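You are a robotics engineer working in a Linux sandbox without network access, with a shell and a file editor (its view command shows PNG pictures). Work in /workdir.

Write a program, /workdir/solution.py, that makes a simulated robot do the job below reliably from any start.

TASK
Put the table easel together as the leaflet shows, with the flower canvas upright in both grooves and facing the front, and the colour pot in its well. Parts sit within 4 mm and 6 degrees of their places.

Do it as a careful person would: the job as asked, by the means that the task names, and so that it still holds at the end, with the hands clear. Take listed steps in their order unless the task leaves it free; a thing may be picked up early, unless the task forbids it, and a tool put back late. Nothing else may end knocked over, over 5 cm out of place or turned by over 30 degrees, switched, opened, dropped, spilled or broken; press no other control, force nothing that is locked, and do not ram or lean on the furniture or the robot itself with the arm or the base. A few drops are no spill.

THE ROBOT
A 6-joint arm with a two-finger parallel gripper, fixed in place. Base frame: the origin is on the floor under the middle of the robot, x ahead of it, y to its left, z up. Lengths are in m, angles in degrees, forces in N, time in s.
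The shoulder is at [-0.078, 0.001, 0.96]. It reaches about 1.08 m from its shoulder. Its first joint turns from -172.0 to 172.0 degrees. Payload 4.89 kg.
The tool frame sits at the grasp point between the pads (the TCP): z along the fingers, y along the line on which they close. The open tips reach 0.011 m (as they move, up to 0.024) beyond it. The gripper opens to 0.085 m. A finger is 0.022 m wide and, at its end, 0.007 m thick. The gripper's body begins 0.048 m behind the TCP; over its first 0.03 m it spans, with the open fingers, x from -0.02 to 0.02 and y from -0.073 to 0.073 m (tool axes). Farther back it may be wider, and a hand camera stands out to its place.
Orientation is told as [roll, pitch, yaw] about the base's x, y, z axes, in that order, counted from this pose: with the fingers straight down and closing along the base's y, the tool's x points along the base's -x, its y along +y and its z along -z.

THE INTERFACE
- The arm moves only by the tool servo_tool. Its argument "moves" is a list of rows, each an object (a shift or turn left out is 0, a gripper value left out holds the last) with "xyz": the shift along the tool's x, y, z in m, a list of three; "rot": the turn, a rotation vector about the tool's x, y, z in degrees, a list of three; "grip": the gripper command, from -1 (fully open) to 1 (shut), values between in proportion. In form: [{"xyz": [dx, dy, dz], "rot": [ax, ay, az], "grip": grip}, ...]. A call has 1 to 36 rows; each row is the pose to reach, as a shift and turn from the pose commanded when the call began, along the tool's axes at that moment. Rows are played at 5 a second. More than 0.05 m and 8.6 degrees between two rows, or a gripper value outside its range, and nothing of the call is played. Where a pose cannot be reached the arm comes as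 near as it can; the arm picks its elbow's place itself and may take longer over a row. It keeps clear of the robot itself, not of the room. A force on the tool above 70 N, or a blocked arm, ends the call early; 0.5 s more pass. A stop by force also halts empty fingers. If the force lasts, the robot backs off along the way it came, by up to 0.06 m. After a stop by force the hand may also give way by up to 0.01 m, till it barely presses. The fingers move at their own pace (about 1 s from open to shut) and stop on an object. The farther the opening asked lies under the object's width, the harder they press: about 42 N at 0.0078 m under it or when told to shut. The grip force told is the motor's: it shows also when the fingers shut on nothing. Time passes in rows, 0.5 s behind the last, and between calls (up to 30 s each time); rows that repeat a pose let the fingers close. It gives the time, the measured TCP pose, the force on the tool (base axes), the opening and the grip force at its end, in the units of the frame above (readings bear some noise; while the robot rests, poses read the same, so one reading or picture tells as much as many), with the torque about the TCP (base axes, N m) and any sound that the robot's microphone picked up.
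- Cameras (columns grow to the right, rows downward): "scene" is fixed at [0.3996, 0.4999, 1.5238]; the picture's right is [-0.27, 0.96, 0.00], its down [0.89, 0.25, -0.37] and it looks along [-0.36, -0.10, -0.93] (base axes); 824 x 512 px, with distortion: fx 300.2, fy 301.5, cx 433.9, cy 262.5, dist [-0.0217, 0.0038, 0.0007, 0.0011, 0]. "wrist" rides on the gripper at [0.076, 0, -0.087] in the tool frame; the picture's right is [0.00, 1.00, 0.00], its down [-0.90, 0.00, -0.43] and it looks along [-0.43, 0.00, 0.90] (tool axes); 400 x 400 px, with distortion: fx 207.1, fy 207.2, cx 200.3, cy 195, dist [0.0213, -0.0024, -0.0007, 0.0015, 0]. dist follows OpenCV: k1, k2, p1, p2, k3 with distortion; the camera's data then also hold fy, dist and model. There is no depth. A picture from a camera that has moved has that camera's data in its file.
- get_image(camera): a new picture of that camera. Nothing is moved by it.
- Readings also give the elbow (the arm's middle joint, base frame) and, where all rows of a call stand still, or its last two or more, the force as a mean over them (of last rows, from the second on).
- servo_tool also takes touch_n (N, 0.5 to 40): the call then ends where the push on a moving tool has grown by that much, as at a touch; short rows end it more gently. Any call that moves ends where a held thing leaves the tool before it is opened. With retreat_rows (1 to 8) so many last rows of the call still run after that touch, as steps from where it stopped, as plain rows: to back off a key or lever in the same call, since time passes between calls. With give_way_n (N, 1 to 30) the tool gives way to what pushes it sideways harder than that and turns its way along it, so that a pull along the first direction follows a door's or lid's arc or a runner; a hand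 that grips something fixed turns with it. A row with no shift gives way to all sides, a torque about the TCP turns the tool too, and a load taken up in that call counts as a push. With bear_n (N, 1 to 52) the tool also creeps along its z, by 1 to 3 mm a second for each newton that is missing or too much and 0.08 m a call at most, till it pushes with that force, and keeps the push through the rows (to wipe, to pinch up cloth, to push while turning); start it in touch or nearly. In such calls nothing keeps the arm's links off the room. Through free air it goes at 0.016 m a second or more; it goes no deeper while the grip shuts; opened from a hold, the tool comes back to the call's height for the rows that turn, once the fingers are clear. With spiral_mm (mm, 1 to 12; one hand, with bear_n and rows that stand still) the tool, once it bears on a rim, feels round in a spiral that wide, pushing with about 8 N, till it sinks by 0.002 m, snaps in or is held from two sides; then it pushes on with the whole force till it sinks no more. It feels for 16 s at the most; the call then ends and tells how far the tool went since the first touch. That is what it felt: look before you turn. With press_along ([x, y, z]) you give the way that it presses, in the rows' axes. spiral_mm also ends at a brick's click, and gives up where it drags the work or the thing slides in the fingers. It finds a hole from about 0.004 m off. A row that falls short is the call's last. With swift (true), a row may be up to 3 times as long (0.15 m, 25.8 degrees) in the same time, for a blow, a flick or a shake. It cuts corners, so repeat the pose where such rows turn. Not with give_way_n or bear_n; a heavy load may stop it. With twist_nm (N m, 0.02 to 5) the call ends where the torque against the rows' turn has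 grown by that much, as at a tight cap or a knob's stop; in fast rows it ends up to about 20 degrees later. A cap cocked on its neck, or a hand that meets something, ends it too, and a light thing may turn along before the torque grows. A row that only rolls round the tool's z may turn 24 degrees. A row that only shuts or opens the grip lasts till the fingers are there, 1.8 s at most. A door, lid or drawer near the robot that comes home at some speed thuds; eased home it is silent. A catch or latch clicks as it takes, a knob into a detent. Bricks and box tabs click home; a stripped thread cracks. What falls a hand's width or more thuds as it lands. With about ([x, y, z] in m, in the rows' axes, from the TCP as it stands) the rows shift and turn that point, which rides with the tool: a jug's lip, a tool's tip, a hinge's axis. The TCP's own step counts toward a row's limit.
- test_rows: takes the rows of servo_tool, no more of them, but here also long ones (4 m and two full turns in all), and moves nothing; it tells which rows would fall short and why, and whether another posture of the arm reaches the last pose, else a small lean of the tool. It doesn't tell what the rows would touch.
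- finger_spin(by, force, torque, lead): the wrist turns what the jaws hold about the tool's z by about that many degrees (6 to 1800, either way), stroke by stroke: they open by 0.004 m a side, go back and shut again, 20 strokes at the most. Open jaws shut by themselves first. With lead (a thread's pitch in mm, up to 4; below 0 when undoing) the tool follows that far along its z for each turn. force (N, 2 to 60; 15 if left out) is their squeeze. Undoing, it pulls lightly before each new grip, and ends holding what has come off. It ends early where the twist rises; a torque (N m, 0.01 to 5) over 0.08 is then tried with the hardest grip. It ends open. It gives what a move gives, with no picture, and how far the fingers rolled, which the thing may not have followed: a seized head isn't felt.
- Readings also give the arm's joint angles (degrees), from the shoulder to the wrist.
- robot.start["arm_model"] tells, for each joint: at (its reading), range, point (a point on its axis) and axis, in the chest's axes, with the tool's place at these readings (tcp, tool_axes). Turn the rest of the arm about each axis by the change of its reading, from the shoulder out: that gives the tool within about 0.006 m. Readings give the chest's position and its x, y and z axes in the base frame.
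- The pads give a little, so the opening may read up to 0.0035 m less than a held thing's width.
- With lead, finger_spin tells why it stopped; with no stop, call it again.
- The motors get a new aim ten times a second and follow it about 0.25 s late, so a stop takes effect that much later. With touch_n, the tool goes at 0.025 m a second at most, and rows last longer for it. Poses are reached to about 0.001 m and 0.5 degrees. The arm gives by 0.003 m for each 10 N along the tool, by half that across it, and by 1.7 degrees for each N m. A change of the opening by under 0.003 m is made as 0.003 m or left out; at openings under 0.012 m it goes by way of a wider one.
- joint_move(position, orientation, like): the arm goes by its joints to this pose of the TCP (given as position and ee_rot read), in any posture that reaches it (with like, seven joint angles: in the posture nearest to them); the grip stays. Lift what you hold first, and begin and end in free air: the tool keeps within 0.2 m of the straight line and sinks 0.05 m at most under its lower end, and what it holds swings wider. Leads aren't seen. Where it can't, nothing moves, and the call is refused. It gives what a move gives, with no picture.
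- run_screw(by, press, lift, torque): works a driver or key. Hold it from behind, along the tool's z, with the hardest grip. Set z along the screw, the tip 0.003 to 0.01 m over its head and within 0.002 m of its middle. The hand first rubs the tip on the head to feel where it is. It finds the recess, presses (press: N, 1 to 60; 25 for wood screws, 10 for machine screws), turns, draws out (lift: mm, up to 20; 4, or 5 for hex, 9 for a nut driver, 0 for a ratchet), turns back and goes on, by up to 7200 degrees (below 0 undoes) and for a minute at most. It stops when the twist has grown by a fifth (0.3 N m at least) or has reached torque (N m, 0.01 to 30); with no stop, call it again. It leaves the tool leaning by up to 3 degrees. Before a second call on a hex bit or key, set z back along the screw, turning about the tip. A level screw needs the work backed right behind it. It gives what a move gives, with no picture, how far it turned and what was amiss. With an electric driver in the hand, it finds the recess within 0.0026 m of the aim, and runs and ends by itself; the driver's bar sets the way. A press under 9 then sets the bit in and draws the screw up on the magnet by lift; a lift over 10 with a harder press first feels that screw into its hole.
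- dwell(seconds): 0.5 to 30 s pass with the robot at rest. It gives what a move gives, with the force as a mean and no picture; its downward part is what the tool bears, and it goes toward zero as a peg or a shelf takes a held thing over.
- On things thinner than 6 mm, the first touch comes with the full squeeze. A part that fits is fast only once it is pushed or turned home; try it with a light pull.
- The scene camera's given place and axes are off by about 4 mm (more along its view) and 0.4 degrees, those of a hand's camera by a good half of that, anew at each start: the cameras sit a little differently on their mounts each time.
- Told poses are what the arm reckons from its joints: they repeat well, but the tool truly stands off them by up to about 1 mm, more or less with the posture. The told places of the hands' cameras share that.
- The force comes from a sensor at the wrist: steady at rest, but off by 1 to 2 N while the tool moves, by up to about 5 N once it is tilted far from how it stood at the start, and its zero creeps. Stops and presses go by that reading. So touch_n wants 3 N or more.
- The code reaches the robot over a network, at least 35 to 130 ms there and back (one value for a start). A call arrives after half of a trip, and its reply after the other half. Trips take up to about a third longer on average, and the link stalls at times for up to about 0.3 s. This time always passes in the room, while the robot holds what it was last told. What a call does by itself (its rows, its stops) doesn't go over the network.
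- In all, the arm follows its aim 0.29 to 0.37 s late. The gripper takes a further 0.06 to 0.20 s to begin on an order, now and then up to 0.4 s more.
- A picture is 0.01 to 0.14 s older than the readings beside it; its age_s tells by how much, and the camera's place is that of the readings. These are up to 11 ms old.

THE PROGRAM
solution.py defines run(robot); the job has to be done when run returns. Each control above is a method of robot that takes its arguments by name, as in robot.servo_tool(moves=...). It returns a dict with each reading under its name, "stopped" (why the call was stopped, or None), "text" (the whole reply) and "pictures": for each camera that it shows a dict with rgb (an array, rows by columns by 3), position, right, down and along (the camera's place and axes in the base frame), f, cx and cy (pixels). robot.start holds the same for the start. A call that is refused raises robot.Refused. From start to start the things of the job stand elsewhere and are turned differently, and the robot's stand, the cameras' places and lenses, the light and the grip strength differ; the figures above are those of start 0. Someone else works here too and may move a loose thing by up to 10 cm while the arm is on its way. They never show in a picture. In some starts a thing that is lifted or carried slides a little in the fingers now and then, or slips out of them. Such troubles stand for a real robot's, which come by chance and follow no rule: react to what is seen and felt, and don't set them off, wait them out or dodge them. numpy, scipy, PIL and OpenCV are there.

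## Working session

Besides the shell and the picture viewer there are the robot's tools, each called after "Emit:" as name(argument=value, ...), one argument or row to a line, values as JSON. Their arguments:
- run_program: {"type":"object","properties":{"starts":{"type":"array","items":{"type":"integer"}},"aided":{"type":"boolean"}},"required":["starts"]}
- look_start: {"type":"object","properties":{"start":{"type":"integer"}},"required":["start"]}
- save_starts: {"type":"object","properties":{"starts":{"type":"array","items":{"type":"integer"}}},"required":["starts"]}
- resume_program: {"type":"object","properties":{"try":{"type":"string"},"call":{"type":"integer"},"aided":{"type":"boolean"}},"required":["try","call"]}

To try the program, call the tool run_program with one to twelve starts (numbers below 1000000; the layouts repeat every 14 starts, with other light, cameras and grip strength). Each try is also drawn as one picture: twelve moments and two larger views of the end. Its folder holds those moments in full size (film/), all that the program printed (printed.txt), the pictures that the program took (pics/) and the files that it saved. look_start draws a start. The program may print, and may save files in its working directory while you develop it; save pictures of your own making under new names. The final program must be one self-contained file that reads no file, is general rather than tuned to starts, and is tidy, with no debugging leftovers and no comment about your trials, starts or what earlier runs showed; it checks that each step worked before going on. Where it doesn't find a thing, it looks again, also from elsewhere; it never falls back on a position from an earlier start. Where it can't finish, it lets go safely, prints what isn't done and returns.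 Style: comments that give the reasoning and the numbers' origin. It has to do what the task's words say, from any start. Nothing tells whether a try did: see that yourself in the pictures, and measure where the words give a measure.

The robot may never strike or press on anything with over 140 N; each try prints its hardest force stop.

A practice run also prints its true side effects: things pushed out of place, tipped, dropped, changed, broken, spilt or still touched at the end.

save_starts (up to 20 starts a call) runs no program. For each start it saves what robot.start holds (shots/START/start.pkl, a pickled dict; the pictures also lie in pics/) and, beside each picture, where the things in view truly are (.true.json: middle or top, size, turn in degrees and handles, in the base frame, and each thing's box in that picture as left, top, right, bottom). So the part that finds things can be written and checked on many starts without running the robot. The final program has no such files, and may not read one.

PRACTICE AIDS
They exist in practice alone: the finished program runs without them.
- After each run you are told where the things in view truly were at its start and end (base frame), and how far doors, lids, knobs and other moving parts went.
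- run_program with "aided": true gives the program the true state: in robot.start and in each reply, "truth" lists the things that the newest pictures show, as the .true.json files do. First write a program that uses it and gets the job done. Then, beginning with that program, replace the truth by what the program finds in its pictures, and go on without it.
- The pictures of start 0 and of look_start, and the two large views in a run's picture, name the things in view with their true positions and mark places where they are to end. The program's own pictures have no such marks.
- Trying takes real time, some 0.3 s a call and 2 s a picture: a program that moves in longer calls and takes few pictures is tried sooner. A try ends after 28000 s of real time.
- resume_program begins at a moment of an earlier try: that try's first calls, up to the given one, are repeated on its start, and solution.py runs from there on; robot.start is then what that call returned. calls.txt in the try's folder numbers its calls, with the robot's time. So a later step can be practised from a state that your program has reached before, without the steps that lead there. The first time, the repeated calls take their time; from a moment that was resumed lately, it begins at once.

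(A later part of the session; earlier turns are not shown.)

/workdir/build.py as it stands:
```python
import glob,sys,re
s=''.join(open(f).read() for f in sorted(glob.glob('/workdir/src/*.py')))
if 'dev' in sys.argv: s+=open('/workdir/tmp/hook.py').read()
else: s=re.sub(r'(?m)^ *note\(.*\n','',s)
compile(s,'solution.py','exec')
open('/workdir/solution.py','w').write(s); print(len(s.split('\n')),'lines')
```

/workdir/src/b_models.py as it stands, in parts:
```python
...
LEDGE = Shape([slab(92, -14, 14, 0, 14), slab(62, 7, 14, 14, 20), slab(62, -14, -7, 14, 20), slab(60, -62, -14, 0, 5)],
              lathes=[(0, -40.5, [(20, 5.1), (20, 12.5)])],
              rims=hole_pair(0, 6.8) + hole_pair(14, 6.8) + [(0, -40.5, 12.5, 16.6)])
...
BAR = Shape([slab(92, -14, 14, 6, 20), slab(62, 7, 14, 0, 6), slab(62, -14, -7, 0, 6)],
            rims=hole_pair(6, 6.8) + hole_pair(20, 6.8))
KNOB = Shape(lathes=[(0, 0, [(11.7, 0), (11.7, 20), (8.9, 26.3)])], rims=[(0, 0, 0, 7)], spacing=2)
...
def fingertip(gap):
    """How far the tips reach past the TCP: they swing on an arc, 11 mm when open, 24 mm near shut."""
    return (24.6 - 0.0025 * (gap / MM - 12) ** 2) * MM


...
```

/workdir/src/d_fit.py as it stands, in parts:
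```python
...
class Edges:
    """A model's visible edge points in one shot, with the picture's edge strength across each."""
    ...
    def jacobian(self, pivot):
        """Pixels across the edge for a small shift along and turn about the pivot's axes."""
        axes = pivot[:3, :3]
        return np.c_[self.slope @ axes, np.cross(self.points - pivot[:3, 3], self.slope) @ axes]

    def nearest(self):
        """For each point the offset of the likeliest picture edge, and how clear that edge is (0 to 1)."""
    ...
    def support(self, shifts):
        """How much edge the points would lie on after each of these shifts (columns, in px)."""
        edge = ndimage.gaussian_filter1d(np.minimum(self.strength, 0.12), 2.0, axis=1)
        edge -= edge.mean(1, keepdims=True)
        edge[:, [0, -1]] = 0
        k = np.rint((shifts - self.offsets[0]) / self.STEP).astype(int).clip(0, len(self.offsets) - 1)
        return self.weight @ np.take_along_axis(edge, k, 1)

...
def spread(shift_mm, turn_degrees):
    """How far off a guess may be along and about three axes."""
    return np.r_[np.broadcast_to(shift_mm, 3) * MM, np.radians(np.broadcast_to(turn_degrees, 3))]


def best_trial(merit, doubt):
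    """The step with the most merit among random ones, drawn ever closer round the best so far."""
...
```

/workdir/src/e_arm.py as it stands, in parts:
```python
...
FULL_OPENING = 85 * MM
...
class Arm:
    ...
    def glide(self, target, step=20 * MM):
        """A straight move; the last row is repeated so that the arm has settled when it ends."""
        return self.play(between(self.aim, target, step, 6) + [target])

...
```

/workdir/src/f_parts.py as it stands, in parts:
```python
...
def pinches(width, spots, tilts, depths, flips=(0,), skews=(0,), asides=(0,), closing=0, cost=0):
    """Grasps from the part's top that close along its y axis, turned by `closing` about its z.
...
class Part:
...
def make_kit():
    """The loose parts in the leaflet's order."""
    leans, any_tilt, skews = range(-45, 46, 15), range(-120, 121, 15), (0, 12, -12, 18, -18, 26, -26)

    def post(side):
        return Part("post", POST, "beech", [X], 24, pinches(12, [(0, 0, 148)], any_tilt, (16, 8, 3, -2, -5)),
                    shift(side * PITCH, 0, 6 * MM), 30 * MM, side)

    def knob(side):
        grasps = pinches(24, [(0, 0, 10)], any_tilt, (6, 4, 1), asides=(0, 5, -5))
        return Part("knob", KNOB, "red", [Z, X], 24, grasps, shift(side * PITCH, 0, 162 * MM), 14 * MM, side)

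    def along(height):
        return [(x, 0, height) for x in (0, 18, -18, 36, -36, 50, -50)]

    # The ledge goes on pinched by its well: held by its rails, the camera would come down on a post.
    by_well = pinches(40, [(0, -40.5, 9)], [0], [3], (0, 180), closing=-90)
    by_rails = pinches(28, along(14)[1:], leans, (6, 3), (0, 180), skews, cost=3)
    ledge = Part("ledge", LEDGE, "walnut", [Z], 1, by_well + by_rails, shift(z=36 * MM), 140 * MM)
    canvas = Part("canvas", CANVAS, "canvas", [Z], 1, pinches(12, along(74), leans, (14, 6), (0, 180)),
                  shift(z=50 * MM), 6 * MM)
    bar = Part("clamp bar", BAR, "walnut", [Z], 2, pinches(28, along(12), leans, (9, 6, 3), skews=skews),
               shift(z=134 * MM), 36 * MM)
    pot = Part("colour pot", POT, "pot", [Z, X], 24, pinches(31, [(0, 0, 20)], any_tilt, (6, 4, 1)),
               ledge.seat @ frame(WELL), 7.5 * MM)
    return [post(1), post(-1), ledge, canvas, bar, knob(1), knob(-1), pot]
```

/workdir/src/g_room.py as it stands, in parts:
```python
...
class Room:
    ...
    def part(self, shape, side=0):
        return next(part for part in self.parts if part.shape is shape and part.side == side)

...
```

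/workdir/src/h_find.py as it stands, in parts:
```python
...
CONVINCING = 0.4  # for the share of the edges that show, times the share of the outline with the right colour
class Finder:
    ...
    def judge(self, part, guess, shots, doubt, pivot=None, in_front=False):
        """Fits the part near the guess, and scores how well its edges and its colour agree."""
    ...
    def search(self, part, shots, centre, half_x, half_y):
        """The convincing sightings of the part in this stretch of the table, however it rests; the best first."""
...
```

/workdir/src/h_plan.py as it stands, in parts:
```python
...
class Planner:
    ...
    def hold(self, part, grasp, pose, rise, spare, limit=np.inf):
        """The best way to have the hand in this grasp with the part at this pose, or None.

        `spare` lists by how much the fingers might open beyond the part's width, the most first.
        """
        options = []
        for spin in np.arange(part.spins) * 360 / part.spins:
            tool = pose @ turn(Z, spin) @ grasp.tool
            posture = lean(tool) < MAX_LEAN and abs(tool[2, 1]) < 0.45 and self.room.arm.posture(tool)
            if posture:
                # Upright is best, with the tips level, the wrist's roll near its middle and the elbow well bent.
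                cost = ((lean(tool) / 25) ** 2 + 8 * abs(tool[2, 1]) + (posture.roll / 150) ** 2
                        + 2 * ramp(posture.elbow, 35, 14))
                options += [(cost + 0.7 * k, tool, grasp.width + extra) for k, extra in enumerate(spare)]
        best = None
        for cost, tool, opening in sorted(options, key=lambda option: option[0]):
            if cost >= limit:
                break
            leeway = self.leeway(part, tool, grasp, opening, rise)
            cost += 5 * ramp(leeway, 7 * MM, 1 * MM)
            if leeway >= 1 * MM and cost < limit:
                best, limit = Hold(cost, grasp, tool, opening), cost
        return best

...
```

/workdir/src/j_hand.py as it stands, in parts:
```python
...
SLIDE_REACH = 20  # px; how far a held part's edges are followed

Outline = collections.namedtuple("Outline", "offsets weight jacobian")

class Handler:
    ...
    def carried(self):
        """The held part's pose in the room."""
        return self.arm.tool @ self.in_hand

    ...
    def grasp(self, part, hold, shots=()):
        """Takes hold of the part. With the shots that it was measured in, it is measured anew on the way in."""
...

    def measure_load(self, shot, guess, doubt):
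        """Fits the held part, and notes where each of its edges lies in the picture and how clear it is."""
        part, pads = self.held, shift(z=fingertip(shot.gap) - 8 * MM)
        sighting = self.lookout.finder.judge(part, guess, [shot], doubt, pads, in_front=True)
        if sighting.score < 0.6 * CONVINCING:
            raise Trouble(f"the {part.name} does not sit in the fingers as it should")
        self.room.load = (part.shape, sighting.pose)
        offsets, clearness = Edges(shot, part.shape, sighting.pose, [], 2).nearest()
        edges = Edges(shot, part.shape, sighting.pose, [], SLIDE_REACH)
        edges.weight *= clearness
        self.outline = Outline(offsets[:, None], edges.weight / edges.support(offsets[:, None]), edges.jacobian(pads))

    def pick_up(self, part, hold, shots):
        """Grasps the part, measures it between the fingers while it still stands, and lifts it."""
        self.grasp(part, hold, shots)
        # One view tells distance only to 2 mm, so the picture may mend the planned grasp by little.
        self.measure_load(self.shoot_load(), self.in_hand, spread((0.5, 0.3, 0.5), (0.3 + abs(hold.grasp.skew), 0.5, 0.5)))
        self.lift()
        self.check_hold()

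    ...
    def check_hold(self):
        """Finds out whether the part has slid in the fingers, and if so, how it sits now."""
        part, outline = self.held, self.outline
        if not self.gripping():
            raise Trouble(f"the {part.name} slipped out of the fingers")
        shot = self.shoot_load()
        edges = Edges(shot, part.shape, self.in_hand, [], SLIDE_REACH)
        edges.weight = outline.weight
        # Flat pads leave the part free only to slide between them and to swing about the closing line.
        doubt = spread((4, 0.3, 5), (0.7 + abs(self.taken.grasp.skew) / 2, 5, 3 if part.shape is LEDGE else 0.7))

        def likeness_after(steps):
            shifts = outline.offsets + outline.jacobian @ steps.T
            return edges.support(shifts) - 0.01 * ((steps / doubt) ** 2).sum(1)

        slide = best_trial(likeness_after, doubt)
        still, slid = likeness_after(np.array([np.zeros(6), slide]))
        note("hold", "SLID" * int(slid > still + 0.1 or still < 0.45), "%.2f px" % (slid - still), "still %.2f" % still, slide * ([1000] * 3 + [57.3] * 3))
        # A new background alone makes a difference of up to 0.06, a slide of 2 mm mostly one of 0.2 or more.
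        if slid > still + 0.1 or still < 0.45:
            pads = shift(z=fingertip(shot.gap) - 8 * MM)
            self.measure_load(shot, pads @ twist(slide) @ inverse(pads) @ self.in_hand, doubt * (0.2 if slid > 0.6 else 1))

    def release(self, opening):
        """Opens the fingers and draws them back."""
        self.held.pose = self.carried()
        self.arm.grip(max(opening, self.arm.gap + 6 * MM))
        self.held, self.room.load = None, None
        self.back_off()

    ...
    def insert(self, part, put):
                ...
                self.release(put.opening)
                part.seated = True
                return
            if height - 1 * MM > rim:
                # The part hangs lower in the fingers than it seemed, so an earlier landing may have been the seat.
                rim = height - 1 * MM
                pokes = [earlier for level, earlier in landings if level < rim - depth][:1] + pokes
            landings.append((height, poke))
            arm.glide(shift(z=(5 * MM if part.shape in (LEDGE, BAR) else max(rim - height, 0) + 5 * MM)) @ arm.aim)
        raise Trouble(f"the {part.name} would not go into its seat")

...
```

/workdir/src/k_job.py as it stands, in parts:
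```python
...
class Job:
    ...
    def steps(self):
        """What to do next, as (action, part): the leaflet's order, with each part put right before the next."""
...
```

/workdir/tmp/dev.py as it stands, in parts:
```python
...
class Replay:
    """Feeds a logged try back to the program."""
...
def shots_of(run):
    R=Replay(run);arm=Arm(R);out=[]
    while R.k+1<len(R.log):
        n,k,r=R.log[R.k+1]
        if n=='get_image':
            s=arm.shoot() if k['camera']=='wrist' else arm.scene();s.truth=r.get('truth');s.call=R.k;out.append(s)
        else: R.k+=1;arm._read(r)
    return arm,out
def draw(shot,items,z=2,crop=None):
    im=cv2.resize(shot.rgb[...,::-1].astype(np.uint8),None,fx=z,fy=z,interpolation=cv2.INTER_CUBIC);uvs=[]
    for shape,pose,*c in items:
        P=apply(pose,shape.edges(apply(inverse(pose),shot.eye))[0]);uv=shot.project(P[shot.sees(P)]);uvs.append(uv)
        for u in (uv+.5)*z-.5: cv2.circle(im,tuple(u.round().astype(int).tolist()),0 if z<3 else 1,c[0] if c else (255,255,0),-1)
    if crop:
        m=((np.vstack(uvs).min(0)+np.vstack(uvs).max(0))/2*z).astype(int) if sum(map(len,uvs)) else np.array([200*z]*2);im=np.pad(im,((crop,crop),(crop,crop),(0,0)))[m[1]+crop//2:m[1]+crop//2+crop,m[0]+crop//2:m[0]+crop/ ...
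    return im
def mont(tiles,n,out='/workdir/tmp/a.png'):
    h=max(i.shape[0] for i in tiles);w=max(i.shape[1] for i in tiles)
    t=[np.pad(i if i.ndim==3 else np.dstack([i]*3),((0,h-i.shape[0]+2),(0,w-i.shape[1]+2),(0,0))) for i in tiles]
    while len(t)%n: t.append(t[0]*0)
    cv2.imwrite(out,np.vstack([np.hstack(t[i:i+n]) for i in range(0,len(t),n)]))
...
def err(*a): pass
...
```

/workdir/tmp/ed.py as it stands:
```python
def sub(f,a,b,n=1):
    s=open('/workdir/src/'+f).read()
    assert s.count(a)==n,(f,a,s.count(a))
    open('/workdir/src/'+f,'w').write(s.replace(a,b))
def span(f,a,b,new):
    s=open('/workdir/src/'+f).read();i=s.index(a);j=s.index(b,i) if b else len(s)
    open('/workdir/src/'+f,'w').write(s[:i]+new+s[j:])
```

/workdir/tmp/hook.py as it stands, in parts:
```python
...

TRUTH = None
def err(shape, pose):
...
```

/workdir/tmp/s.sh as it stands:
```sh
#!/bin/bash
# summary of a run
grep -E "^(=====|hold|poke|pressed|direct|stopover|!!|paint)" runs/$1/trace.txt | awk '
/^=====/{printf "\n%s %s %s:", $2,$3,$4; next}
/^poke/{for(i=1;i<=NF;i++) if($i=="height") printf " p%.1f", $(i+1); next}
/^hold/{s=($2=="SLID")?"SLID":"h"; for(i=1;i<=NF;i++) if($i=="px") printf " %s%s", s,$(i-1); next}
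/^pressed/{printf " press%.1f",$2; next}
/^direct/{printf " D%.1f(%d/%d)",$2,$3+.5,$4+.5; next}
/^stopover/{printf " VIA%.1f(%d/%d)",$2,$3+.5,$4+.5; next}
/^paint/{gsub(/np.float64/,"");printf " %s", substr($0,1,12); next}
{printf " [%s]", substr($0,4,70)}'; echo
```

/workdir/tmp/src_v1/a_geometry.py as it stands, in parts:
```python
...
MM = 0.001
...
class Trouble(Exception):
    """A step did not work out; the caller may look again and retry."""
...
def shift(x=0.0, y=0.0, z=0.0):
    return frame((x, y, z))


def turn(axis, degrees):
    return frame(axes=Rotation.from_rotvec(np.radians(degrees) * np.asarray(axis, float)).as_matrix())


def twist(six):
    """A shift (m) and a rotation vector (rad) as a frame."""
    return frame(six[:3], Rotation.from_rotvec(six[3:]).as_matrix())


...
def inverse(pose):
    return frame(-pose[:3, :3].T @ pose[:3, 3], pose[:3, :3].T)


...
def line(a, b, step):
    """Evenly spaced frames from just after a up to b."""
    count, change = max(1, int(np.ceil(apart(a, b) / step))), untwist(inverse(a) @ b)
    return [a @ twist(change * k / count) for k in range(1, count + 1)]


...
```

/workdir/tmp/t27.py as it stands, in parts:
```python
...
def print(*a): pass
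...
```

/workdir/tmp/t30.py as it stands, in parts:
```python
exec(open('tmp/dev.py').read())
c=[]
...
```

View /workdir/tmp/a.png

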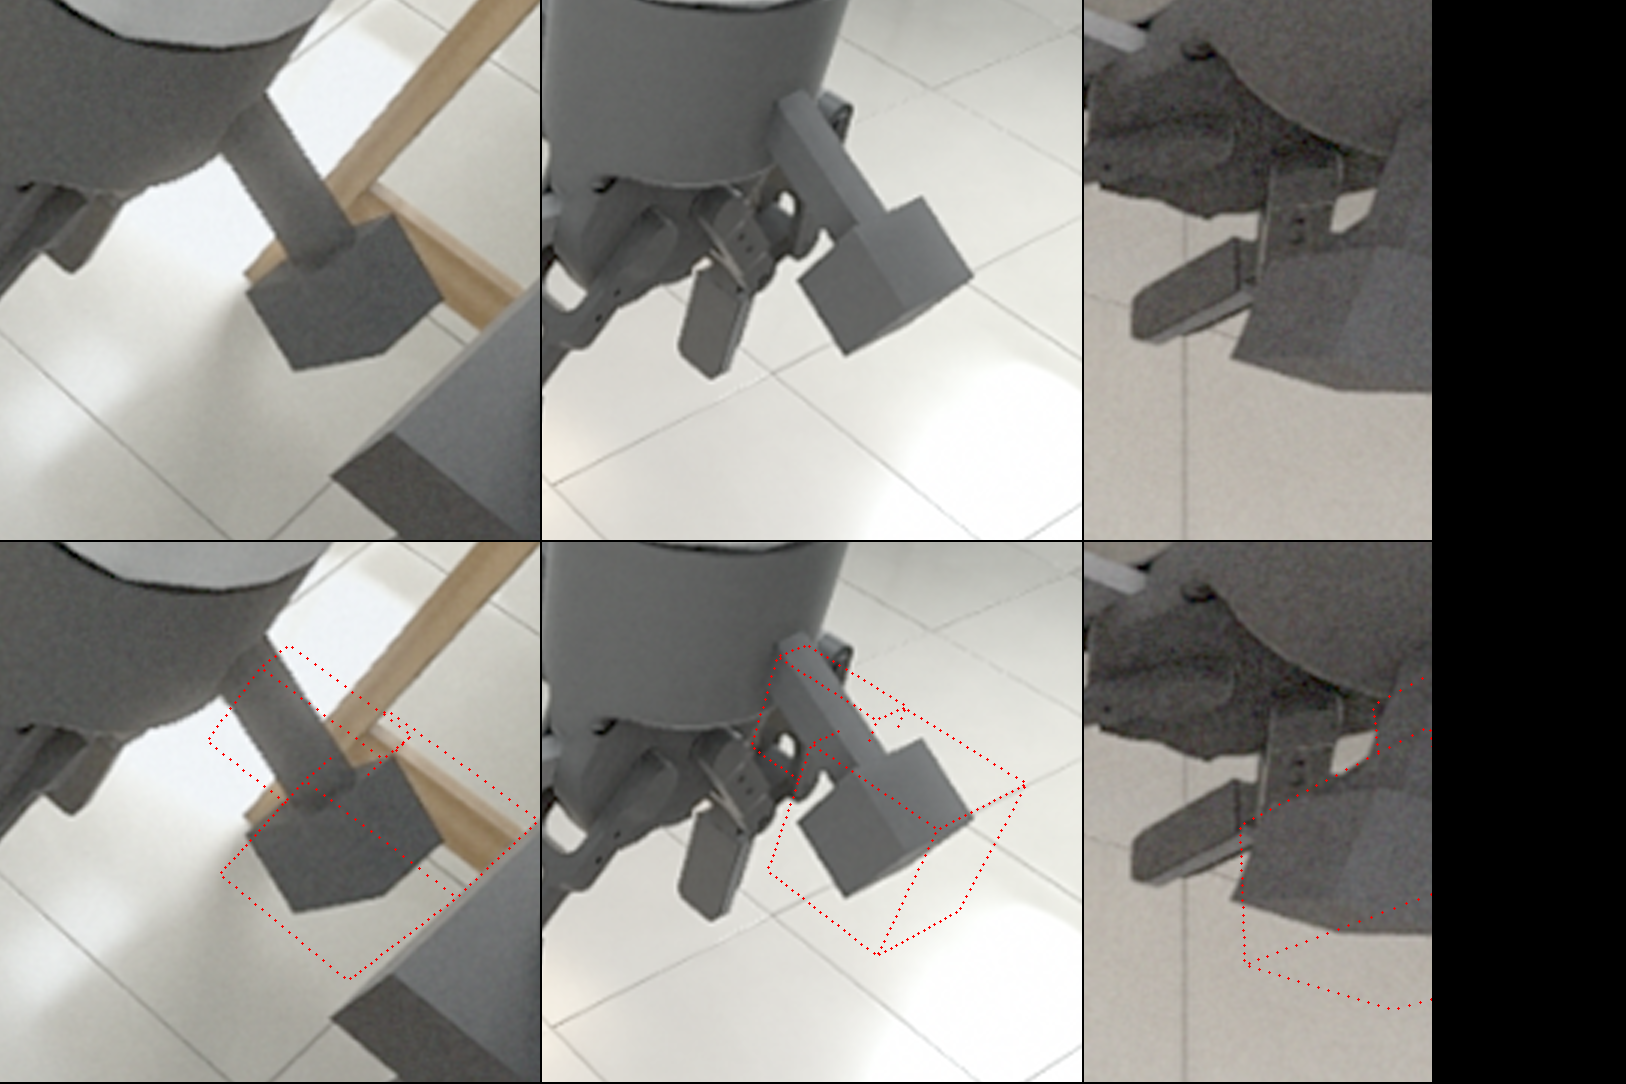

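```bash
cd /workdir && python3 - <<'E'
exec(open('/workdir/tmp/ed.py').read())
span('f_parts.py','    # The ledge goes on pinched','    canvas = Part','''    # Spanned from its tray's edge to its back, the ledge hangs level. By its well it is held off its centre of mass.
    # By its rails it can only be moved about the board, as the camera would come down on a post.
    across = pinches(76, [(0, -24, 8)], [0], [6], (0, 180))
    by_well = pinches(40, [(0, -40.5, 9)], [0], [3], (0, 180), closing=-90, cost=12)
    by_rails = pinches(28, along(14)[1:], leans, (6, 3), (0, 180), skews, cost=3)
    ledge = Part("ledge", LEDGE, "walnut", [Z], 1, across + by_well + by_rails, shift(z=36 * MM), 140 * MM)
''')
sub('h_plan.py','(cost + 0.7 * k, tool, grasp.width + extra) for k, extra in enumerate(spare)]','(cost + 0.7 * k, tool, min(grasp.width + extra, FULL_OPENING))\n                            for k, extra in enumerate(spare)]')
sub('j_hand.py','''            arm.glide(shift(z=(5 * MM if part.shape in (LEDGE, BAR) else max(rim - height, 0) + 5 * MM)) @ arm.aim)
''','''            # Far enough up to leave the groove or the well, in case the part was in it after all.
            arm.glide(shift(z=(5 * MM if part.shape in (LEDGE, BAR) else max(rim - height, 0) + 8 * MM)) @ arm.aim)
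''')
E
python3 tmp/t9.py | cut -d'|' -f1,4
```

```text
start0 | edge c4.3 l0/0 o9 
start15 | edge c4.4 l0/0 o9 
start16 | edge c4.4 l0/0 o9 
start17 | edge c4.8 l0/0 o9 
start18 | edge c4.3 l0/0 o9 
start47 | edge c5.3 l0/0 o9 
start20 | edge c5.0 l0/0 o9 
start21 | edge c4.3 l0/0 o9 
start22 | edge c5.4 l0/0 o9 
start23 | edge c4.3 l0/0 o9 
start24 | edge c4.3 l0/0 o9 
start25 | edge c4.3 l0/0 o9 
start26 | edge c4.3 l0/0 o9 
```

```bash
cd /workdir && python3 build.py dev
```

```text
1792 lines
```

Emit:
run_program(
  starts=[64,74,75],
  aided=true,
)

```text
start 64: the program ran to its end; ended at 654 s after 303 calls; force stops 0; side effects: none; picture: runs/018_start64/film.png
truly, at the start (base frame, m): easel post middle [0.355, 0.577, 0.834], turned 0.0 degrees; post knob middle [0.182, 0.561, 0.754], turned 11.0 degrees; easel post middle [0.285, 0.577, 0.834], turned 0.0 degrees; post knob middle [0.468, 0.664, 0.752], turned -178.0 degrees; easel ledge middle [0.373, 0.368, 0.759], turned -159.0 degrees; flower canvas middle [0.785, 0.552, 0.794], turned -90.0 degrees; clamp bar middle [0.848, 0.417, 0.759], turned 28.0 degrees; sealed colour pot middle [0.527, 0.404, 0.769], turned 36.0 degrees; easel work board middle [0.545, 0.487, 0.759], turned 0.0 degrees; easel foot middle [0.545, 0.539, 0.767], turned 0.0 degrees
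truly, at the end (base frame, m): easel post middle [0.617, 0.547, 0.84], turned -12.0 degrees; post knob middle [0.617, 0.547, 0.925], turned 15.0 degrees; easel post middle [0.473, 0.547, 0.84], turned -11.0 degrees; post knob middle [0.473, 0.547, 0.925], turned -114.0 degrees; easel ledge middle [0.544, 0.523, 0.795], turned 0.0 degrees; flower canvas middle [0.545, 0.546, 0.844], turned 0.0 degrees; clamp bar middle [0.546, 0.546, 0.893], turned 0.0 degrees; sealed colour pot middle [0.544, 0.506, 0.81], turned 96.0 degrees; easel foot middle [0.545, 0.539, 0.767], turned 0.0 degrees; easel work board middle [0.545, 0.487, 0.759], turned 0.0 degrees; painting shirt middle [0.486, 0.835, 0.776], its own corners (two of the hem, then the upper outer ends) [[0.49, 0.756, 0.745], [0.482, 0.828, 0.745], [0.584, 0.884, 0.745], [0.409, 0.78, 0.745]], the middle of its top edge [0.509, 0.919, 0.749], 21% lying open; washing tub middle [0.495, 0.832, 0.782], turned 0.0 degrees
The easel is together.

start 74: the program ran to its end; ended at 576 s after 281 calls; force stops 0; side effects: none; picture: runs/018_start74/film.png
truly, at the start (base frame, m): easel post middle [0.355, 0.627, 0.834], turned 0.0 degrees; post knob middle [0.159, 0.649, 0.754], turned 74.0 degrees; easel post middle [0.285, 0.627, 0.834], turned 0.0 degrees; post knob middle [0.327, 0.521, 0.763], turned 151.0 degrees; easel ledge middle [0.345, 0.443, 0.759], turned 0.0 degrees; flower canvas middle [0.785, 0.602, 0.794], turned -90.0 degrees; clamp bar middle [0.798, 0.447, 0.759], turned -33.0 degrees; sealed colour pot middle [0.545, 0.447, 0.769], turned 0.0 degrees
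truly, at the end (base frame, m): easel post middle [0.617, 0.597, 0.84], turned -15.0 degrees; post knob middle [0.617, 0.597, 0.925], turned 31.0 degrees; easel post middle [0.473, 0.597, 0.84], turned -12.0 degrees; post knob middle [0.473, 0.597, 0.925], turned 151.0 degrees; easel ledge middle [0.545, 0.573, 0.795], turned 0.0 degrees; flower canvas middle [0.545, 0.597, 0.844], turned 0.0 degrees; clamp bar middle [0.546, 0.597, 0.893], turned 0.0 degrees; sealed colour pot middle [0.546, 0.557, 0.81], turned 60.0 degrees; easel foot middle [0.545, 0.589, 0.767], turned 0.0 degrees; easel work board middle [0.545, 0.537, 0.759], turned 0.0 degrees; painting shirt middle [0.486, 0.885, 0.776], its own corners (two of the hem, then the upper outer ends) [[0.49, 0.806, 0.745], [0.482, 0.878, 0.745], [0.584, 0.934, 0.745], [0.409, 0.83, 0.745]], the middle of its top edge [0.509, 0.969, 0.749], 21% lying open; washing tub middle [0.495, 0.882, 0.782], turned 0.0 degrees
truly, parts that move: white kit box right front ear turns from 90 (shut) to 0 (open) degrees: -0 at the start, -0 to -0 on the way, -0 at the end; white kit box right back ear turns from 90 (shut) to 0 (open) degrees: 0 at the start, 0 to 0 on the way, 0 at the end; white kit box right lid wing turns from 90 (shut) to 0 (open) degrees: 0 at the start, 0 to 0 on the way, 0 at the end; white kit box inner wall turns from 90 (shut) to 0 (open) degrees: -0 at the start, -0 to -0 on the way, -0 at the end; white kit box front wall turns from 90 (shut) to 0 (open) degrees: -0 at the start, -0 to -0 on the way, -0 at the end; white kit box right side turns from 90 (shut) to 0 (open) degrees: 0 at the start, 0 to 0 on the way, 0 at the end
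Looking again: stopped in row 10: the held thing left the tool; the commanded pose is now the measured one.
Looking again: the clamp bar is no longer where it was.
The easel is together.

start 75: the program ran to its end; ended at 580 s after 273 calls; force stops 0; side effects: none; picture: runs/018_start75/film.png
truly, at the start (base frame, m): easel post middle [0.255, 0.577, 0.834], turned 0.0 degrees; post knob middle [0.068, 0.627, 0.754], turned 132.0 degrees; easel post middle [0.185, 0.577, 0.834], turned 0.0 degrees; post knob middle [0.295, 0.499, 0.763], turned 2.0 degrees; easel ledge middle [0.216, 0.39, 0.759], turned -153.0 degrees; flower canvas middle [0.685, 0.552, 0.794], turned -90.0 degrees; clamp bar middle [0.746, 0.393, 0.759], turned -45.0 degrees; sealed colour pot middle [0.445, 0.397, 0.769], turned 0.0 degrees; easel work board middle [0.445, 0.487, 0.759], turned 0.0 degrees; easel foot middle [0.445, 0.539, 0.767], turned 0.0 degrees
truly, at the end (base frame, m): easel post middle [0.517, 0.547, 0.84], turned -15.0 degrees; post knob middle [0.517, 0.546, 0.925], turned 117.0 degrees; easel post middle [0.373, 0.547, 0.84], turned -11.0 degrees; post knob middle [0.373, 0.546, 0.925], turned 48.0 degrees; easel ledge middle [0.446, 0.523, 0.795], turned 0.0 degrees; flower canvas middle [0.445, 0.547, 0.844], turned 0.0 degrees; clamp bar middle [0.446, 0.547, 0.893], turned 1.0 degrees; sealed colour pot middle [0.446, 0.506, 0.81], turned 60.0 degrees; easel foot middle [0.445, 0.539, 0.767], turned 0.0 degrees; easel work board middle [0.445, 0.487, 0.759], turned 0.0 degrees; painting shirt middle [0.386, 0.835, 0.776], its own corners (two of the hem, then the upper outer ends) [[0.39, 0.756, 0.745], [0.382, 0.828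, 0.745], [0.484, 0.884, 0.745], [0.309, 0.78, 0.745]], the middle of its top edge [0.409, 0.919, 0.749], 21% lying open; easel leaflet middle [0.788, 0.774, 0.873], turned 1.0 degrees; washing tub middle [0.395, 0.832, 0.782], turned 0.0 degrees
Looking again: stopped in row 10: the held thing left the tool; the commanded pose is now the measured one.
Looking again: no grasp gets the post to its seat.
The easel is together.
```

```bash
cd /workdir && for s in 64 74 75; do echo "== $s"; tmp/s.sh 018_start$s; done; for s in 74 75; do grep -B3 -A1 "left the tool;" runs/018_start$s/trace.txt | head -4 | cut -c1-200; done; awk '/===== mount post -1/{f=1} /===== mount ledge/{f=0} f' runs/018_start75/trace.txt | grep -E "judge post|!!|=====|direct|stopover" | cut -c1-200
```

```text
== 64

mount post 1: D0.0(0/0) h0.01 h0.01 p0.3
mount post -1: D0.0(0/0) h0.01 h0.01 p0.0
mount ledge 0: D5.4(0/0) h0.00 SLID0.55 p-0.2
mount canvas 0: paint [(0.21 D1.4(15/15) SLID0.33 SLID0.15 p11.8 h0.01 p11.2 h0.01 p11.5 h0.00 p15.1 h0.01 p15.4 h0.00 p12.9 h0.01 p11.6 h0.00 p17.4 h0.00 p11.4
correct canvas 0:
mount clamp bar: D0.4(1/0) h0.01 SLID0.37 p1.1
mount knob 1: D0.9(0/0) h0.01 SLID0.80 p10.9 p8.8 press9.9 press1.4
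mount knob -1: VIA3.1(15/15) h0.02 h0.07 D9.4(45/45) h0.01 h0.01 p10.2 p8.6 press9.3 press1.3
mount colour pot: D1.8(0/0) h0.00 h0.01 p0.2 [The easel is together.]
== 74

mount post 1: D0.0(0/0) h0.00 h0.00 p-0.2
mount post -1: D0.0(0/0) h0.01 SLID0.13 p0.0
mount ledge 0: D4.3(0/0) h0.00 [Looking again: stopped in row 10: the held thing left the tool; the co]
mount ledge 0: D4.3(0/0) h0.00 h0.00 p0.6
mount canvas 0: paint [(0.21 D2.6(15/15) h0.00 SLID0.17 p1.3
mount clamp bar: D0.2(0/0) [Looking again: the clamp bar is no longer where it was.]
mount clamp bar: D0.3(0/0) h0.01 h0.01 p0.4
mount knob 1: D0.7(0/0) h0.00 SLID0.62 p10.2 p8.3 press9.4 press1.2
mount knob -1: D0.8(0/0) h0.00 h0.00 p10.3 p6.5 press7.6 press1.3
mount colour pot: D2.2(0/0) h0.01 h0.01 p0.7 [The easel is together.]
== 75

mount post 1: D0.0(0/0) h0.01 h0.01 p0.2
mount post -1: D0.0(0/0) h0.01 [Looking again: stopped in row 10: the held thing left the tool; the co]
mount post -1: [Looking again: no grasp gets the post to its seat.]
mount post -1: D15.6(45/45) h0.01 h0.05 p0.3
mount ledge 0: D5.4(0/0) h0.00 h0.00 p0.2
mount canvas 0: paint [(0.19 D0.8(0/0) h0.01 h0.04 p-0.2
mount clamp bar: D0.3(0/0) SLID0.81 h0.00 p1.1
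mount knob 1: D0.8(0/0) h0.01 h0.00 p10.4 p8.1 press8.8 press0.7
mount knob -1: D0.9(0/0) h0.01 h0.00 p8.1 p4.3 press5.3 press0.9
mount colour pot: D1.7(0/0) h0.06 h0.01 p0.1 [The easel is together.]
   #87 picture 35
truth at [345.  443.  783.6] tilt 0.4 yaw 0.1 ERR [ 0.  -0.  -0.4] true tilt 0 yaw 0.0
hold  0.00 px still 1.01 [0. 0. 0. 0. 0. 0.]
   #88 servo t=168.3 n=16  p=[0.4052, 0.4817, 0.9578] r=[0.0, 1.0, 0.3] F=[-0.3, -0.4, -0.3] gap=0.0281 stopped in row 10: the held thing left the tool; the commanded pose is heard: thud
   #61 picture 26
truth at [185.3 576.1 878.5] tilt 0.2 yaw 60.1 ERR [ 0.3 -0.9 -0.5] true tilt 0 yaw 0.0
hold  0.01 px still 0.86 [ 0.5 -0.1  0.2 -0.   1.   0.1]
   #62 servo t=119.3 n=10  p=[0.3731, 0.5455, 0.9611] r=[0.4, -0.3, 60.0] F=[1.2, -0.4, -1.5] gap=0.0 stopped in row 10: the held thing left the tool; the commanded pose is 
===== mount post -1
judge post [90.  86.7] [96.9 94.8] at [185.6 576.5 833.3] tilt 0.1 yaw 0.1 ERR [ 0.6 -0.5 -0.7] true tilt 0 yaw 0.0
direct 0.031200199113784577 0.08922039586520726 0.2587892632416522
judge post [89.7] [94.1] at [185.8 576.5 833.2] tilt 0.2 yaw 0.1 ERR [ 0.8 -0.5 -0.8] true tilt 0 yaw 0.0
judge post [90.9 86.6 86.1] [96.9 94.6 94.2] at [185.7 576.5 833.3] tilt 0.1 yaw 0.1 ERR [ 0.7 -0.5 -0.7] true tilt 0 yaw 0.0
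judge post [89.6] [95.1] at [185.6 576.6 833.3] tilt 0.3 yaw 0.1 ERR [ 0.6 -0.4 -0.7] true tilt 0 yaw 0.0
judge post [69.3] [89.2] at [ 0.3 -0.1 72.1] tilt 179.9 yaw 180.0 ERR [-184.7 -577.1 -761.9] true tilt 0 yaw 0.0
!! Looking again: stopped in row 10: the held thing left the tool; the commanded pose is now the measured one.
judge post [92.2 94.5] [90.4 99.5] at [517.8 546.1 839.4] tilt 0.1 yaw 0.1 ERR [ 0.8 -0.9 -0.6] true tilt 0 yaw -15.0
===== mount post -1
judge post [47.9 33.4] [ 9.6 10.1] at [256.2 575.5 833.2] tilt 0.1 yaw 0.0 ERR [-52.8 141.5  78.2] true tilt 90 yaw 67.0
judge post [21.  34.5] [16.6  6.5] at [185.8 573.9 833.2] tilt 0.5 yaw 0.0 ERR [-123.2  139.9   78.2] true tilt 90 yaw 67.0
judge post [83.  75.9 83. ] [51.6 77.9 48. ] at [309.6 434.3 754.6] tilt 89.5 yaw 160.5 ERR [ 0.6  0.3 -0.4] true tilt 90 yaw 67.0
judge post [83. 76. 83.] [51.7 78.5 51.5] at [309.6 434.3 754.6] tilt 90.5 yaw 160.5 ERR [ 0.6  0.3 -0.4] true tilt 90 yaw 67.0
judge post [75.1 73.7 73.6] [0. 0. 0.] at [665.4 681.3 745.2] tilt 90.3 yaw -177.7 ERR [148.4 134.3 -94.8] true tilt 0 yaw -15.0
judge post [75.1 73.7 73.6] [0. 0. 0.] at [665.4 681.3 745.2] tilt 89.7 yaw -177.7 ERR [148.4 134.3 -94.8] true tilt 0 yaw -15.0
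judge post [71.1 76.8] [65.6 71. ] at [310.1 435.  754.2] tilt 90.3 yaw 162.9 ERR [ 1.1  1.  -0.8] true tilt 90 yaw 67.0
!! Looking again: no grasp gets the post to its seat.
judge post [91.7 94.8] [91.8 99.2] at [517.7 546.4 839.5] tilt 0.2 yaw 0.1 ERR [ 0.7 -0.6 -0.5] true tilt 0 yaw -15.0
===== mount post -1
judge post [70.7 73.8] [59.9 73.3] at [309.9 435.  754. ] tilt 89.7 yaw -28.0 ERR [ 0.9  1.  -1. ] true tilt 90 yaw 67.0
direct 15.637385914452558 44.73496282139758 45.21777757220408
judge post [88.] [60.3] at [309.5 434.  753.9] tilt 89.8 yaw -30.1 ERR [ 0.5  0.  -1.1] true tilt 90 yaw 67.0
judge post [74.5 71.9 78.8] [59.7 74.1 59.1] at [309.7 434.4 754.9] tilt 90.7 yaw 158.0 ERR [ 0.7  0.4 -0.1] true tilt 90 yaw 67.0
judge post [81.6] [48.4] at [309.4 434.1 754.4] tilt 90.4 yaw 158.3 ERR [ 0.4  0.1 -0.6] true tilt 90 yaw 67.0
judge post [77.3] [52.3] at [44.4  0.6 74.7] tilt 135.4 yaw -179.7 ERR [-264.6 -433.4 -680.3] true tilt 90 yaw 67.0
judge post [93.6 95.6] [92.8 99.7] at [517.7 546.2 839.7] tilt 0.1 yaw 0.1 ERR [ 0.7 -0.8 -0.3] true tilt 0 yaw -15.0
judge post [93.8 91.6] [99.2 91.4] at [373.4 546.2 839.2] tilt 0.2 yaw 0.1 ERR [ 0.4 -0.8 -0.8] true tilt 180 yaw -11.0
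```

```bash
cd /workdir && for s in 64 74 75; do echo "== $s"; grep -E -B2 -A3 "^hold SLID" runs/018_start$s/trace.txt | grep -E "^(hold|truth|judge)" | cut -c1-130 | sed 's/at \[[^]]*\]//' ; done; awk '/===== mount canvas/{f=1} /===== mount clamp/{f=0} f' runs/018_start64/trace.txt | grep -E "^(truth|poke|misfit canvas|judge canvas|=====)" | sed 's/at \[[^]]*\]//' | cut -c1-120 | tail -32
```

```text
== 64
truth  tilt 2.4 yaw -0.3 ERR [-0.4  1.1  5.7] true tilt 3 yaw 0.0
hold SLID 0.55 px still 0.13 [ 0.1  0.4  6.2 -0.9  0.5  0.3]
judge ledge [76.] [93.4]  tilt 178.9 yaw 0.0 ERR [-546.6 -521.6 -927.7] true tilt 3 yaw 0.0
truth  tilt 0.3 yaw -89.9 ERR [ 0.4 -0.8  8.8] true tilt 0 yaw -90.0
hold SLID 0.33 px still 0.57 [ 3.6 -0.   5.2 -0.2 -4.8  0. ]
judge canvas [86.] [80.3]  tilt 160.1 yaw 180.0 ERR [-790.2 -551.9 -767. ] true tilt 0 yaw -90.0
truth  tilt 0.2 yaw -0.5 ERR [-0.9 -0.1  9.7] true tilt 5 yaw 0.0
hold SLID 0.15 px still 0.79 [-7.  -0.   0.9 -0.2  0.2  0.1]
judge canvas [87.8] [69.5]  tilt 160.2 yaw -179.9 ERR [-559.2 -545.9 -805. ] true tilt 5 yaw 0.0
truth  tilt 2.7 yaw -0.1 ERR [ 0.7 -0.6  3.6] true tilt 3 yaw 0.0
hold SLID 0.37 px still 0.50 [ 0.1 -0.   3.1 -0.8 -0.4  0.2]
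judge clamp bar [93.7] [94.5]  tilt 179.0 yaw -179.9 ERR [-545.3 -547.  -917.3] true tilt 3 yaw 0.0
truth  tilt 0.2 yaw 60.0 ERR [0.2 0.1 5.9] true tilt 0 yaw 15.0
hold SLID 0.80 px still 0.05 [-0.4  0.   6.7 -0.4 -0.8  0.2]
judge knob [91.1] [97.7]  tilt 179.4 yaw -179.8 ERR [-467.9 -664.  -730.2] true tilt 90 yaw -178.0
== 74
truth  tilt 0.3 yaw 44.9 ERR [-0.4  0.3  0.5] true tilt 0 yaw -13.0
hold SLID 0.13 px still 0.79 [-0.4 -0.   1.3 -0.1 -0.2  0.2]
judge post [92.] [96.6]  tilt 179.7 yaw -179.8 ERR [-474.1 -596.9 -804.4] true tilt 0 yaw -13.0
truth  tilt 0.1 yaw 0.5 ERR [-1.   0.4  4.2] true tilt 4 yaw 0.0
hold SLID 0.17 px still 0.82 [-0.7  0.   3.2 -0.3 -3.  -0. ]
judge canvas [94.6] [77.1]  tilt 162.1 yaw -180.0 ERR [-538.3 -596.8 -806.4] true tilt 4 yaw 0.0
truth  tilt 0.3 yaw 44.9 ERR [0.7 0.9 5. ] true tilt 0 yaw 31.0
hold SLID 0.62 px still -0.04 [-0.8  0.4  9.2  0.1  0.8 -0.9]
judge knob [90.6] [94.9]  tilt 179.8 yaw 179.1 ERR [-325.8 -520.9 -741.4] true tilt 0 yaw 151.0
== 75
truth  tilt 0.2 yaw -45.1 ERR [ 0.4 -1.1 11.5] true tilt 0 yaw -45.0
hold SLID 0.81 px still 0.06 [-0.  -0.1 10.5 -0.4  0.   0. ]
judge clamp bar [92.9] [92.5]  tilt 179.5 yaw 179.9 ERR [-746.3 -393.1 -743.1] true tilt 0 yaw -45.0
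judge canvas [79.8 94.5] [ 94.8 100. ]  tilt 0.2 yaw -90.2 ERR [ 0.8 -0.2 -0.5] true tilt 0 yaw -90.0
judge canvas [94.7] [100.]  tilt 0.4 yaw -90.1 ERR [ 0.5 -0.9 -0.5] true tilt 0 yaw -90.0
judge canvas [86.2 91.8 94.7] [ 95.1 100.  100. ]  tilt 0.2 yaw -90.2 ERR [ 0.6 -0.9 -0.2] true tilt 0 yaw -90.0
judge canvas [93.1] [100.]  tilt 0.3 yaw -90.0 ERR [ 0.5 -0.9 -0.3] true tilt 0 yaw -90.0
truth  tilt 0.3 yaw -90.0 ERR [ 0.6 -0.9 -0.2] true tilt 0 yaw -90.0
judge canvas [92.7] [87.1]  tilt 165.0 yaw 179.9 ERR [-792.5 -552.  -755.7] true tilt 0 yaw -90.0
truth  tilt 0.3 yaw -89.9 ERR [ 0.4 -0.8  8.8] true tilt 0 yaw -90.0
judge canvas [86.] [80.3]  tilt 160.1 yaw 180.0 ERR [-790.2 -551.9 -767. ] true tilt 0 yaw -90.0
truth  tilt 0.2 yaw -0.5 ERR [-0.9 -0.1  9.7] true tilt 5 yaw 0.0
judge canvas [87.8] [69.5]  tilt 160.2 yaw -179.9 ERR [-559.2 -545.9 -805. ] true tilt 5 yaw 0.0
poke [0. 0. 0.] height 11.847603228664404 [ 1.2 -1.4 -0.8]
truth  tilt 0.5 yaw -0.2 ERR [ 5.2 -0.3  6.2] true tilt 5 yaw 0.0
poke [0. 1. 0.] height 11.236686852848287 [ 1.3 -1.1 -0.9]
truth  tilt 0.1 yaw -0.2 ERR [4.7 0.4 6.1] true tilt 5 yaw 0.0
poke [-0. -1. -0.] height 11.546499690917145 [ 1.5 -0.8 -0.7]
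truth  tilt 0.2 yaw -0.2 ERR [ 5.2 -0.6  6. ] true tilt 5 yaw 0.0
poke [0. 2. 0.] height 15.14090285163494 [ 1.3 -0.9 -0.6]
truth  tilt 0.1 yaw -0.2 ERR [5.2 0.1 5.7] true tilt 5 yaw 0.0
poke [-0. -2. -0.] height 15.352276782759077 [ 1.5 -0.9 -2.2]
truth  tilt 0.2 yaw -0.2 ERR [5.4 0.2 6. ] true tilt 5 yaw 0.0
poke [0. 1. 0.] height 12.858425490773207 [ 1.7 -1.  -1. ]
truth  tilt 0.1 yaw -0.2 ERR [ 5.3 -0.2  5.9] true tilt 5 yaw 0.0
poke [0. 3. 0.] height 11.552276782759051 [ 0.9 -1.7 -0.3]
truth  tilt 0.1 yaw -0.1 ERR [5.  0.3 6. ] true tilt 5 yaw 0.0
poke [-0. -3. -0.] height 17.358577316381684 [ 0.9 -0.7 -0.1]
truth  tilt 0.2 yaw -0.2 ERR [5.  0.2 5.8] true tilt 5 yaw 0.0
poke [0. 0. 0.] height 11.352276782759073 [ 1.  -1.2 -0.7]
judge canvas [91.8 92.7] [91.6 91.1]  tilt 0.1 yaw -0.3 ERR [0.4 0.2 0. ] true tilt 0 yaw 0.0
misfit canvas 0.68 [-2.7  0.2  0.4]
===== correct canvas 0
judge canvas [92.7 94.1] [91.7 91.6]  tilt 0.1 yaw 0.0 ERR [ 0.1 -0.5  0.2] true tilt 0 yaw 0.0
misfit canvas 0.23 [ 0.2 -0.7  0.5]
```

```bash
cd /workdir && python3 - <<'E'
exec(open('/workdir/tmp/ed.py').read())
sub('j_hand.py','Outline = collections.namedtuple("Outline", "offsets weight jacobian")','Outline = collections.namedtuple("Outline", "offsets weight edges")')
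span('j_hand.py','    def measure_load(','    def pick_up(','''    def pads(self):
        """The middle of the pads' grip in the tool frame, its z turned about the closing line to point down."""
        down = -self.arm.tool[2, :3]
        return shift(z=fingertip(self.taken.grasp.width) - 8 * MM) @ turn(Y, np.degrees(np.arctan2(down[0], down[2])))

    def measure_load(self, shot, guess, doubt):
        """Fits the held part, and notes where each of its edges lies in the picture and how clear it is."""
        part = self.held
        sighting = self.lookout.finder.judge(part, guess, [shot], doubt, self.pads(), in_front=True)
        if sighting.score < 0.6 * CONVINCING:
            raise Trouble(f"the {part.name} does not sit in the fingers as it should")
        self.room.load = (part.shape, sighting.pose)
        note("truth2", err(part.shape, self.carried()))
        offsets, clearness = Edges(shot, part.shape, sighting.pose, [], 2).nearest()
        edges = Edges(shot, part.shape, sighting.pose, [], SLIDE_REACH)
        edges.weight *= clearness
        self.outline = Outline(offsets[:, None], edges.weight / edges.support(offsets[:, None]), edges)

''')
span('j_hand.py','        # Flat pads leave the part free','    def release(','''        # Flat pads leave the part free only to slide between them and to swing about the closing line.
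        # It slides downward, which is another way in the hand if the hand has tilted since the part was taken.
        pads, tilted = self.pads(), np.linalg.norm(self.arm.tool[2, :3] - self.taken.tool[2, :3])
        doubt = spread((1 + 4 * tilted, 0.3, 6), (0.7 + abs(self.taken.grasp.skew) / 2, 5, 0.7))

        def likeness_after(steps):
            shifts = outline.offsets + outline.edges.jacobian(pads) @ steps.T
            return edges.support(shifts) - 0.01 * ((steps / doubt) ** 2).sum(1)

        slide = best_trial(likeness_after, doubt)
        still, slid = likeness_after(np.array([np.zeros(6), slide]))
        note("hold", "SLID" * int(slid > still + 0.1 or still < 0.45), "%.2f px" % (slid - still), "still %.2f" % still, slide * ([1000] * 3 + [57.3] * 3))
        # A new background alone makes a difference of up to 0.06, a slide of 2 mm mostly one of 0.2 or more.
        if slid > still + 0.1 or still < 0.45:
            guess = pads @ twist(slide) @ inverse(pads) @ self.in_hand
            self.measure_load(shot, guess, doubt * (0.4 if slid > 0.6 else 1))

''')
E
cat > tmp/t31.py <<'E'
# in-hand checks replayed from logs: each pick-up of a run, with the logged pictures
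exec(open('tmp/dev.py').read())
import re
h=open('tmp/hook.py').read();exec(h[h.index('TRUTH = None'):])
np.set_printoptions(precision=1,suppress=True)
for run in sys.argv[1:]:
    R=Replay(run);out=[]
    def note(*a):
        global TRUTH
        if a[0] in('=====','hold','truth','truth2'): out.append(' '.join(map(str,a)))
    class Spy:
        start,Refused=R.start,R.Refused
        def __getattr__(s,n):
            def call(**k):
                r=getattr(R,n)(**k)
                if n=='get_image': globals()['TRUTH']=r.get('truth')
                return r
            return call
    try: Job(Spy()).run()
    except (StopIteration,RuntimeError) as e: print('ended',e,R.k,len(R.log))
    print('==',run)
    for i,l in enumerate(out):
        if l.startswith('====='): cur=l[6:]
        if l.startswith('hold'):
            e=np.array(re.search(r'ERR \[(.*?)\]',out[i-1]).group(1).split(),float)
            if 'SLID' in l or np.abs(e).max()>1.8: print(cur,e,out[i-1].split('true')[1],'|',l[5:],'|',re.sub(r'at \[.*?\]','',out[i+1])[7:50] if 'SLID' in l else '')
E
python3 tmp/t31.py 018_start64 018_start74 018_start75 2>&1 | cut -c1-220
```

```text
Looking again: the arm fell short.
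ended diverged at 115: servo_tool vs get_image 115 304
== 018_start64
mount ledge 0 [-0.4  1.1  5.7]  tilt 3 yaw 0.0 | SLID 0.62 px still 0.13 [-0.2  0.7  5.8  0.1  0.2  0.2] |  tilt 2.2 yaw -0.4 ERR [-0.5  0.3 -0.3] tru
mount canvas 0 [ 0.4 -0.8  8.8]  tilt 0 yaw -90.0 | SLID 0.35 px still 0.57 [ 0.4 -0.1  7.9  0.2 -0.3 -0.1] |  tilt 0.7 yaw -89.7 ERR [ 0.3 -0.6  1.2] tr
Looking again: stopped in row 10: the held thing left the tool; the commanded pose is now the measured one.
Looking again: the clamp bar is no longer where it was.
The easel is together.
== 018_start74
mount post -1 [-0.4  0.3  0.5]  tilt 0 yaw -13.0 | SLID 0.13 px still 0.79 [ 0.2 -0.   0.4 -0.1 -0.7 -0.1] |  tilt 1.0 yaw 45.0 ERR [-1.6 -0.7 -0.8] tru
mount canvas 0 [-1.   0.4  4.2]  tilt 4 yaw 0.0 | SLID 0.17 px still 0.82 [-0.  -0.1  3.   0.1 -2.8  0. ] |  tilt 2.4 yaw 0.5 ERR [-0.2  0.3 -0.6] true
mount knob 1 [0.7 0.9 5. ]  tilt 0 yaw 31.0 | SLID 0.64 px still -0.04 [0.1 0.2 8.1 0.3 0.6 0.1] |  tilt 0.7 yaw 44.8 ERR [ 0.3  0.8 -3.3] tru
Looking again: stopped in row 10: the held thing left the tool; the commanded pose is now the measured one.
Looking again: no grasp gets the post to its seat.
The easel is together.
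== 018_start75
mount clamp bar 0 [ 0.4 -1.1 11.5]  tilt 0 yaw -45.0 | SLID 0.84 px still 0.06 [-0.   0.  10.7  0.1 -0.1 -0.2] |  tilt 0.2 yaw -45.0 ERR [ 0.3 -1.1 -0.7] tr
```

```bash
cd /workdir && cat > tmp/t32.py <<'E'
exec(open('tmp/dev.py').read())
R=Replay(sys.argv[1]);T=[]
old=Handler.measure_load
def ml(s,shot,guess,doubt):
    old(s,shot,guess,doubt)
    if s.held.shape is KNOB and len(T)<4:
        T.append(draw(shot,[],4)[700:1200,550:1050]);T.append(draw(shot,[(KNOB,s.in_hand)],4)[700:1200,550:1050])
        if len(T)==4: mont([T[0],T[2],T[1],T[3]],2);sys.exit()
Handler.measure_load=ml
Job(R).run()
E
python3 tmp/t32.py 018_start74; awk '/===== mount knob 1/{f=1} /===== mount knob -1/{f=0} f' runs/018_start74/trace.txt | grep -A22 -m1 "^truth" | cut -c1-150
```

```text
Looking again: stopped in row 10: the held thing left the tool; the commanded pose is now the measured one.
Looking again: the clamp bar is no longer where it was.
truth at [158.5 649.2 752.5] tilt 0.2 yaw 75.1 ERR [-0.5  0.2 -1.5] true tilt 0 yaw 74.0
judge knob [91.9] [96.4] at [-0.3  0.  14.9] tilt 180.0 yaw 180.0 ERR [-327.3 -521.  -748.1] true tilt 0 yaw 151.0
   #205 servo t=416.6 n=7 {'touch_n': 10} p=[0.1584, 0.6489, 0.7923] r=[0.1, -0.1, 75.0] F=[-0.2, 0.3, -1.3] gap=0.0241  
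   #206 picture 80
truth at [158.5 649.2 777.4] tilt 0.2 yaw 75.0 ERR [-0.5  0.2 -1.6] true tilt 0 yaw 74.0
hold  0.00 px still 1.08 [-0.2  0.   0.2 -0.1 -0.1  0.1]
   #207 servo t=422.4 n=24  p=[0.6178, 0.5973, 0.9722] r=[-0.3, -0.4, 45.3] F=[-0.4, 0.0, -0.3] gap=0.0235  
   #208 servo t=424.2 n=6 {'touch_n': 3.5} p=[0.6175, 0.5976, 0.9619] r=[0.2, -0.2, 44.8] F=[0.2, 0.1, -0.2] gap=0.0235  
   #209 picture 81
truth at [617.7 597.9 947. ] tilt 0.3 yaw 44.9 ERR [0.7 0.9 5. ] true tilt 0 yaw 31.0
hold SLID 0.62 px still -0.04 [-0.8  0.4  9.2  0.1  0.8 -0.9]
judge knob [90.6] [94.9] at [ 1.2  0.1 21.6] tilt 179.8 yaw 179.1 ERR [-325.8 -520.9 -741.4] true tilt 0 yaw 151.0
   #210 servo t=428.0 n=34 {'touch_n': 3.5} p=[0.6186, 0.5982, 0.9554] r=[0.2, -0.2, 44.3] F=[-0.1, 0.2, 0.3] gap=0.0235 stopped in row 15: the force 
poke [0. 0. 0.] height 10.220445639086195 [-0.1  0.2  0.3]
   #211 servo t=430.5 n=25 {'touch_n': 7} p=[0.618, 0.5981, 0.9535] r=[0.2, -0.3, 44.3] F=[-0.1, 0.5, 0.4] gap=0.0235 stopped in row 10: the force on 
poke [0. 0. 0.] height 8.318530435950656 [-0.1  0.5  0.4]
   #212 servo t=431.8 n=1 grip p=[0.618, 0.5981, 0.9535] r=[0.3, -0.2, 44.3] F=[0.0, 0.5, -0.5] gap=0.0377  
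   #213 servo t=434.7 n=11 {'touch_n': 15} p=[0.6175, 0.5975, 1.0088] r=[0.3, -0.3, 44.3] F=[-0.2, -0.1, -0.9] gap=0.0377  
   #214 servo t=436.3 n=1 grip p=[0.6175, 0.5975, 1.0087] r=[0.3, -0.2, 44.3] F=[-0.4, 0.1, -0.8] gap=0.0  
   #215 servo t=437.4 n=2  p=[0.6165, 0.5972, 0.9839] r=[0.1, 0.2, 44.8] F=[-0.4, 0.3, -0.4] gap=0.0  
   #216 servo t=440.3 n=19 {'touch_n': 3.5} p=[0.6173, 0.5968, 0.9711] r=[0.1, 0.2, 44.8] F=[-0.8, -0.2, 0.8] gap=0.0 stopped in row 12: the force on 
pressed 9.400448106058334 stopped in row 12: the force on the tool changed by as much as was asked; the commanded pose now lies on the row's line, as 
   #217 servo t=445.6 n=23 {'touch_n': 40} p=[0.6166, 0.5972, 0.9728] r=[-0.1, 0.0, 44.8] F=[-0.2, -0.1, -0.4] gap=0.0  
```

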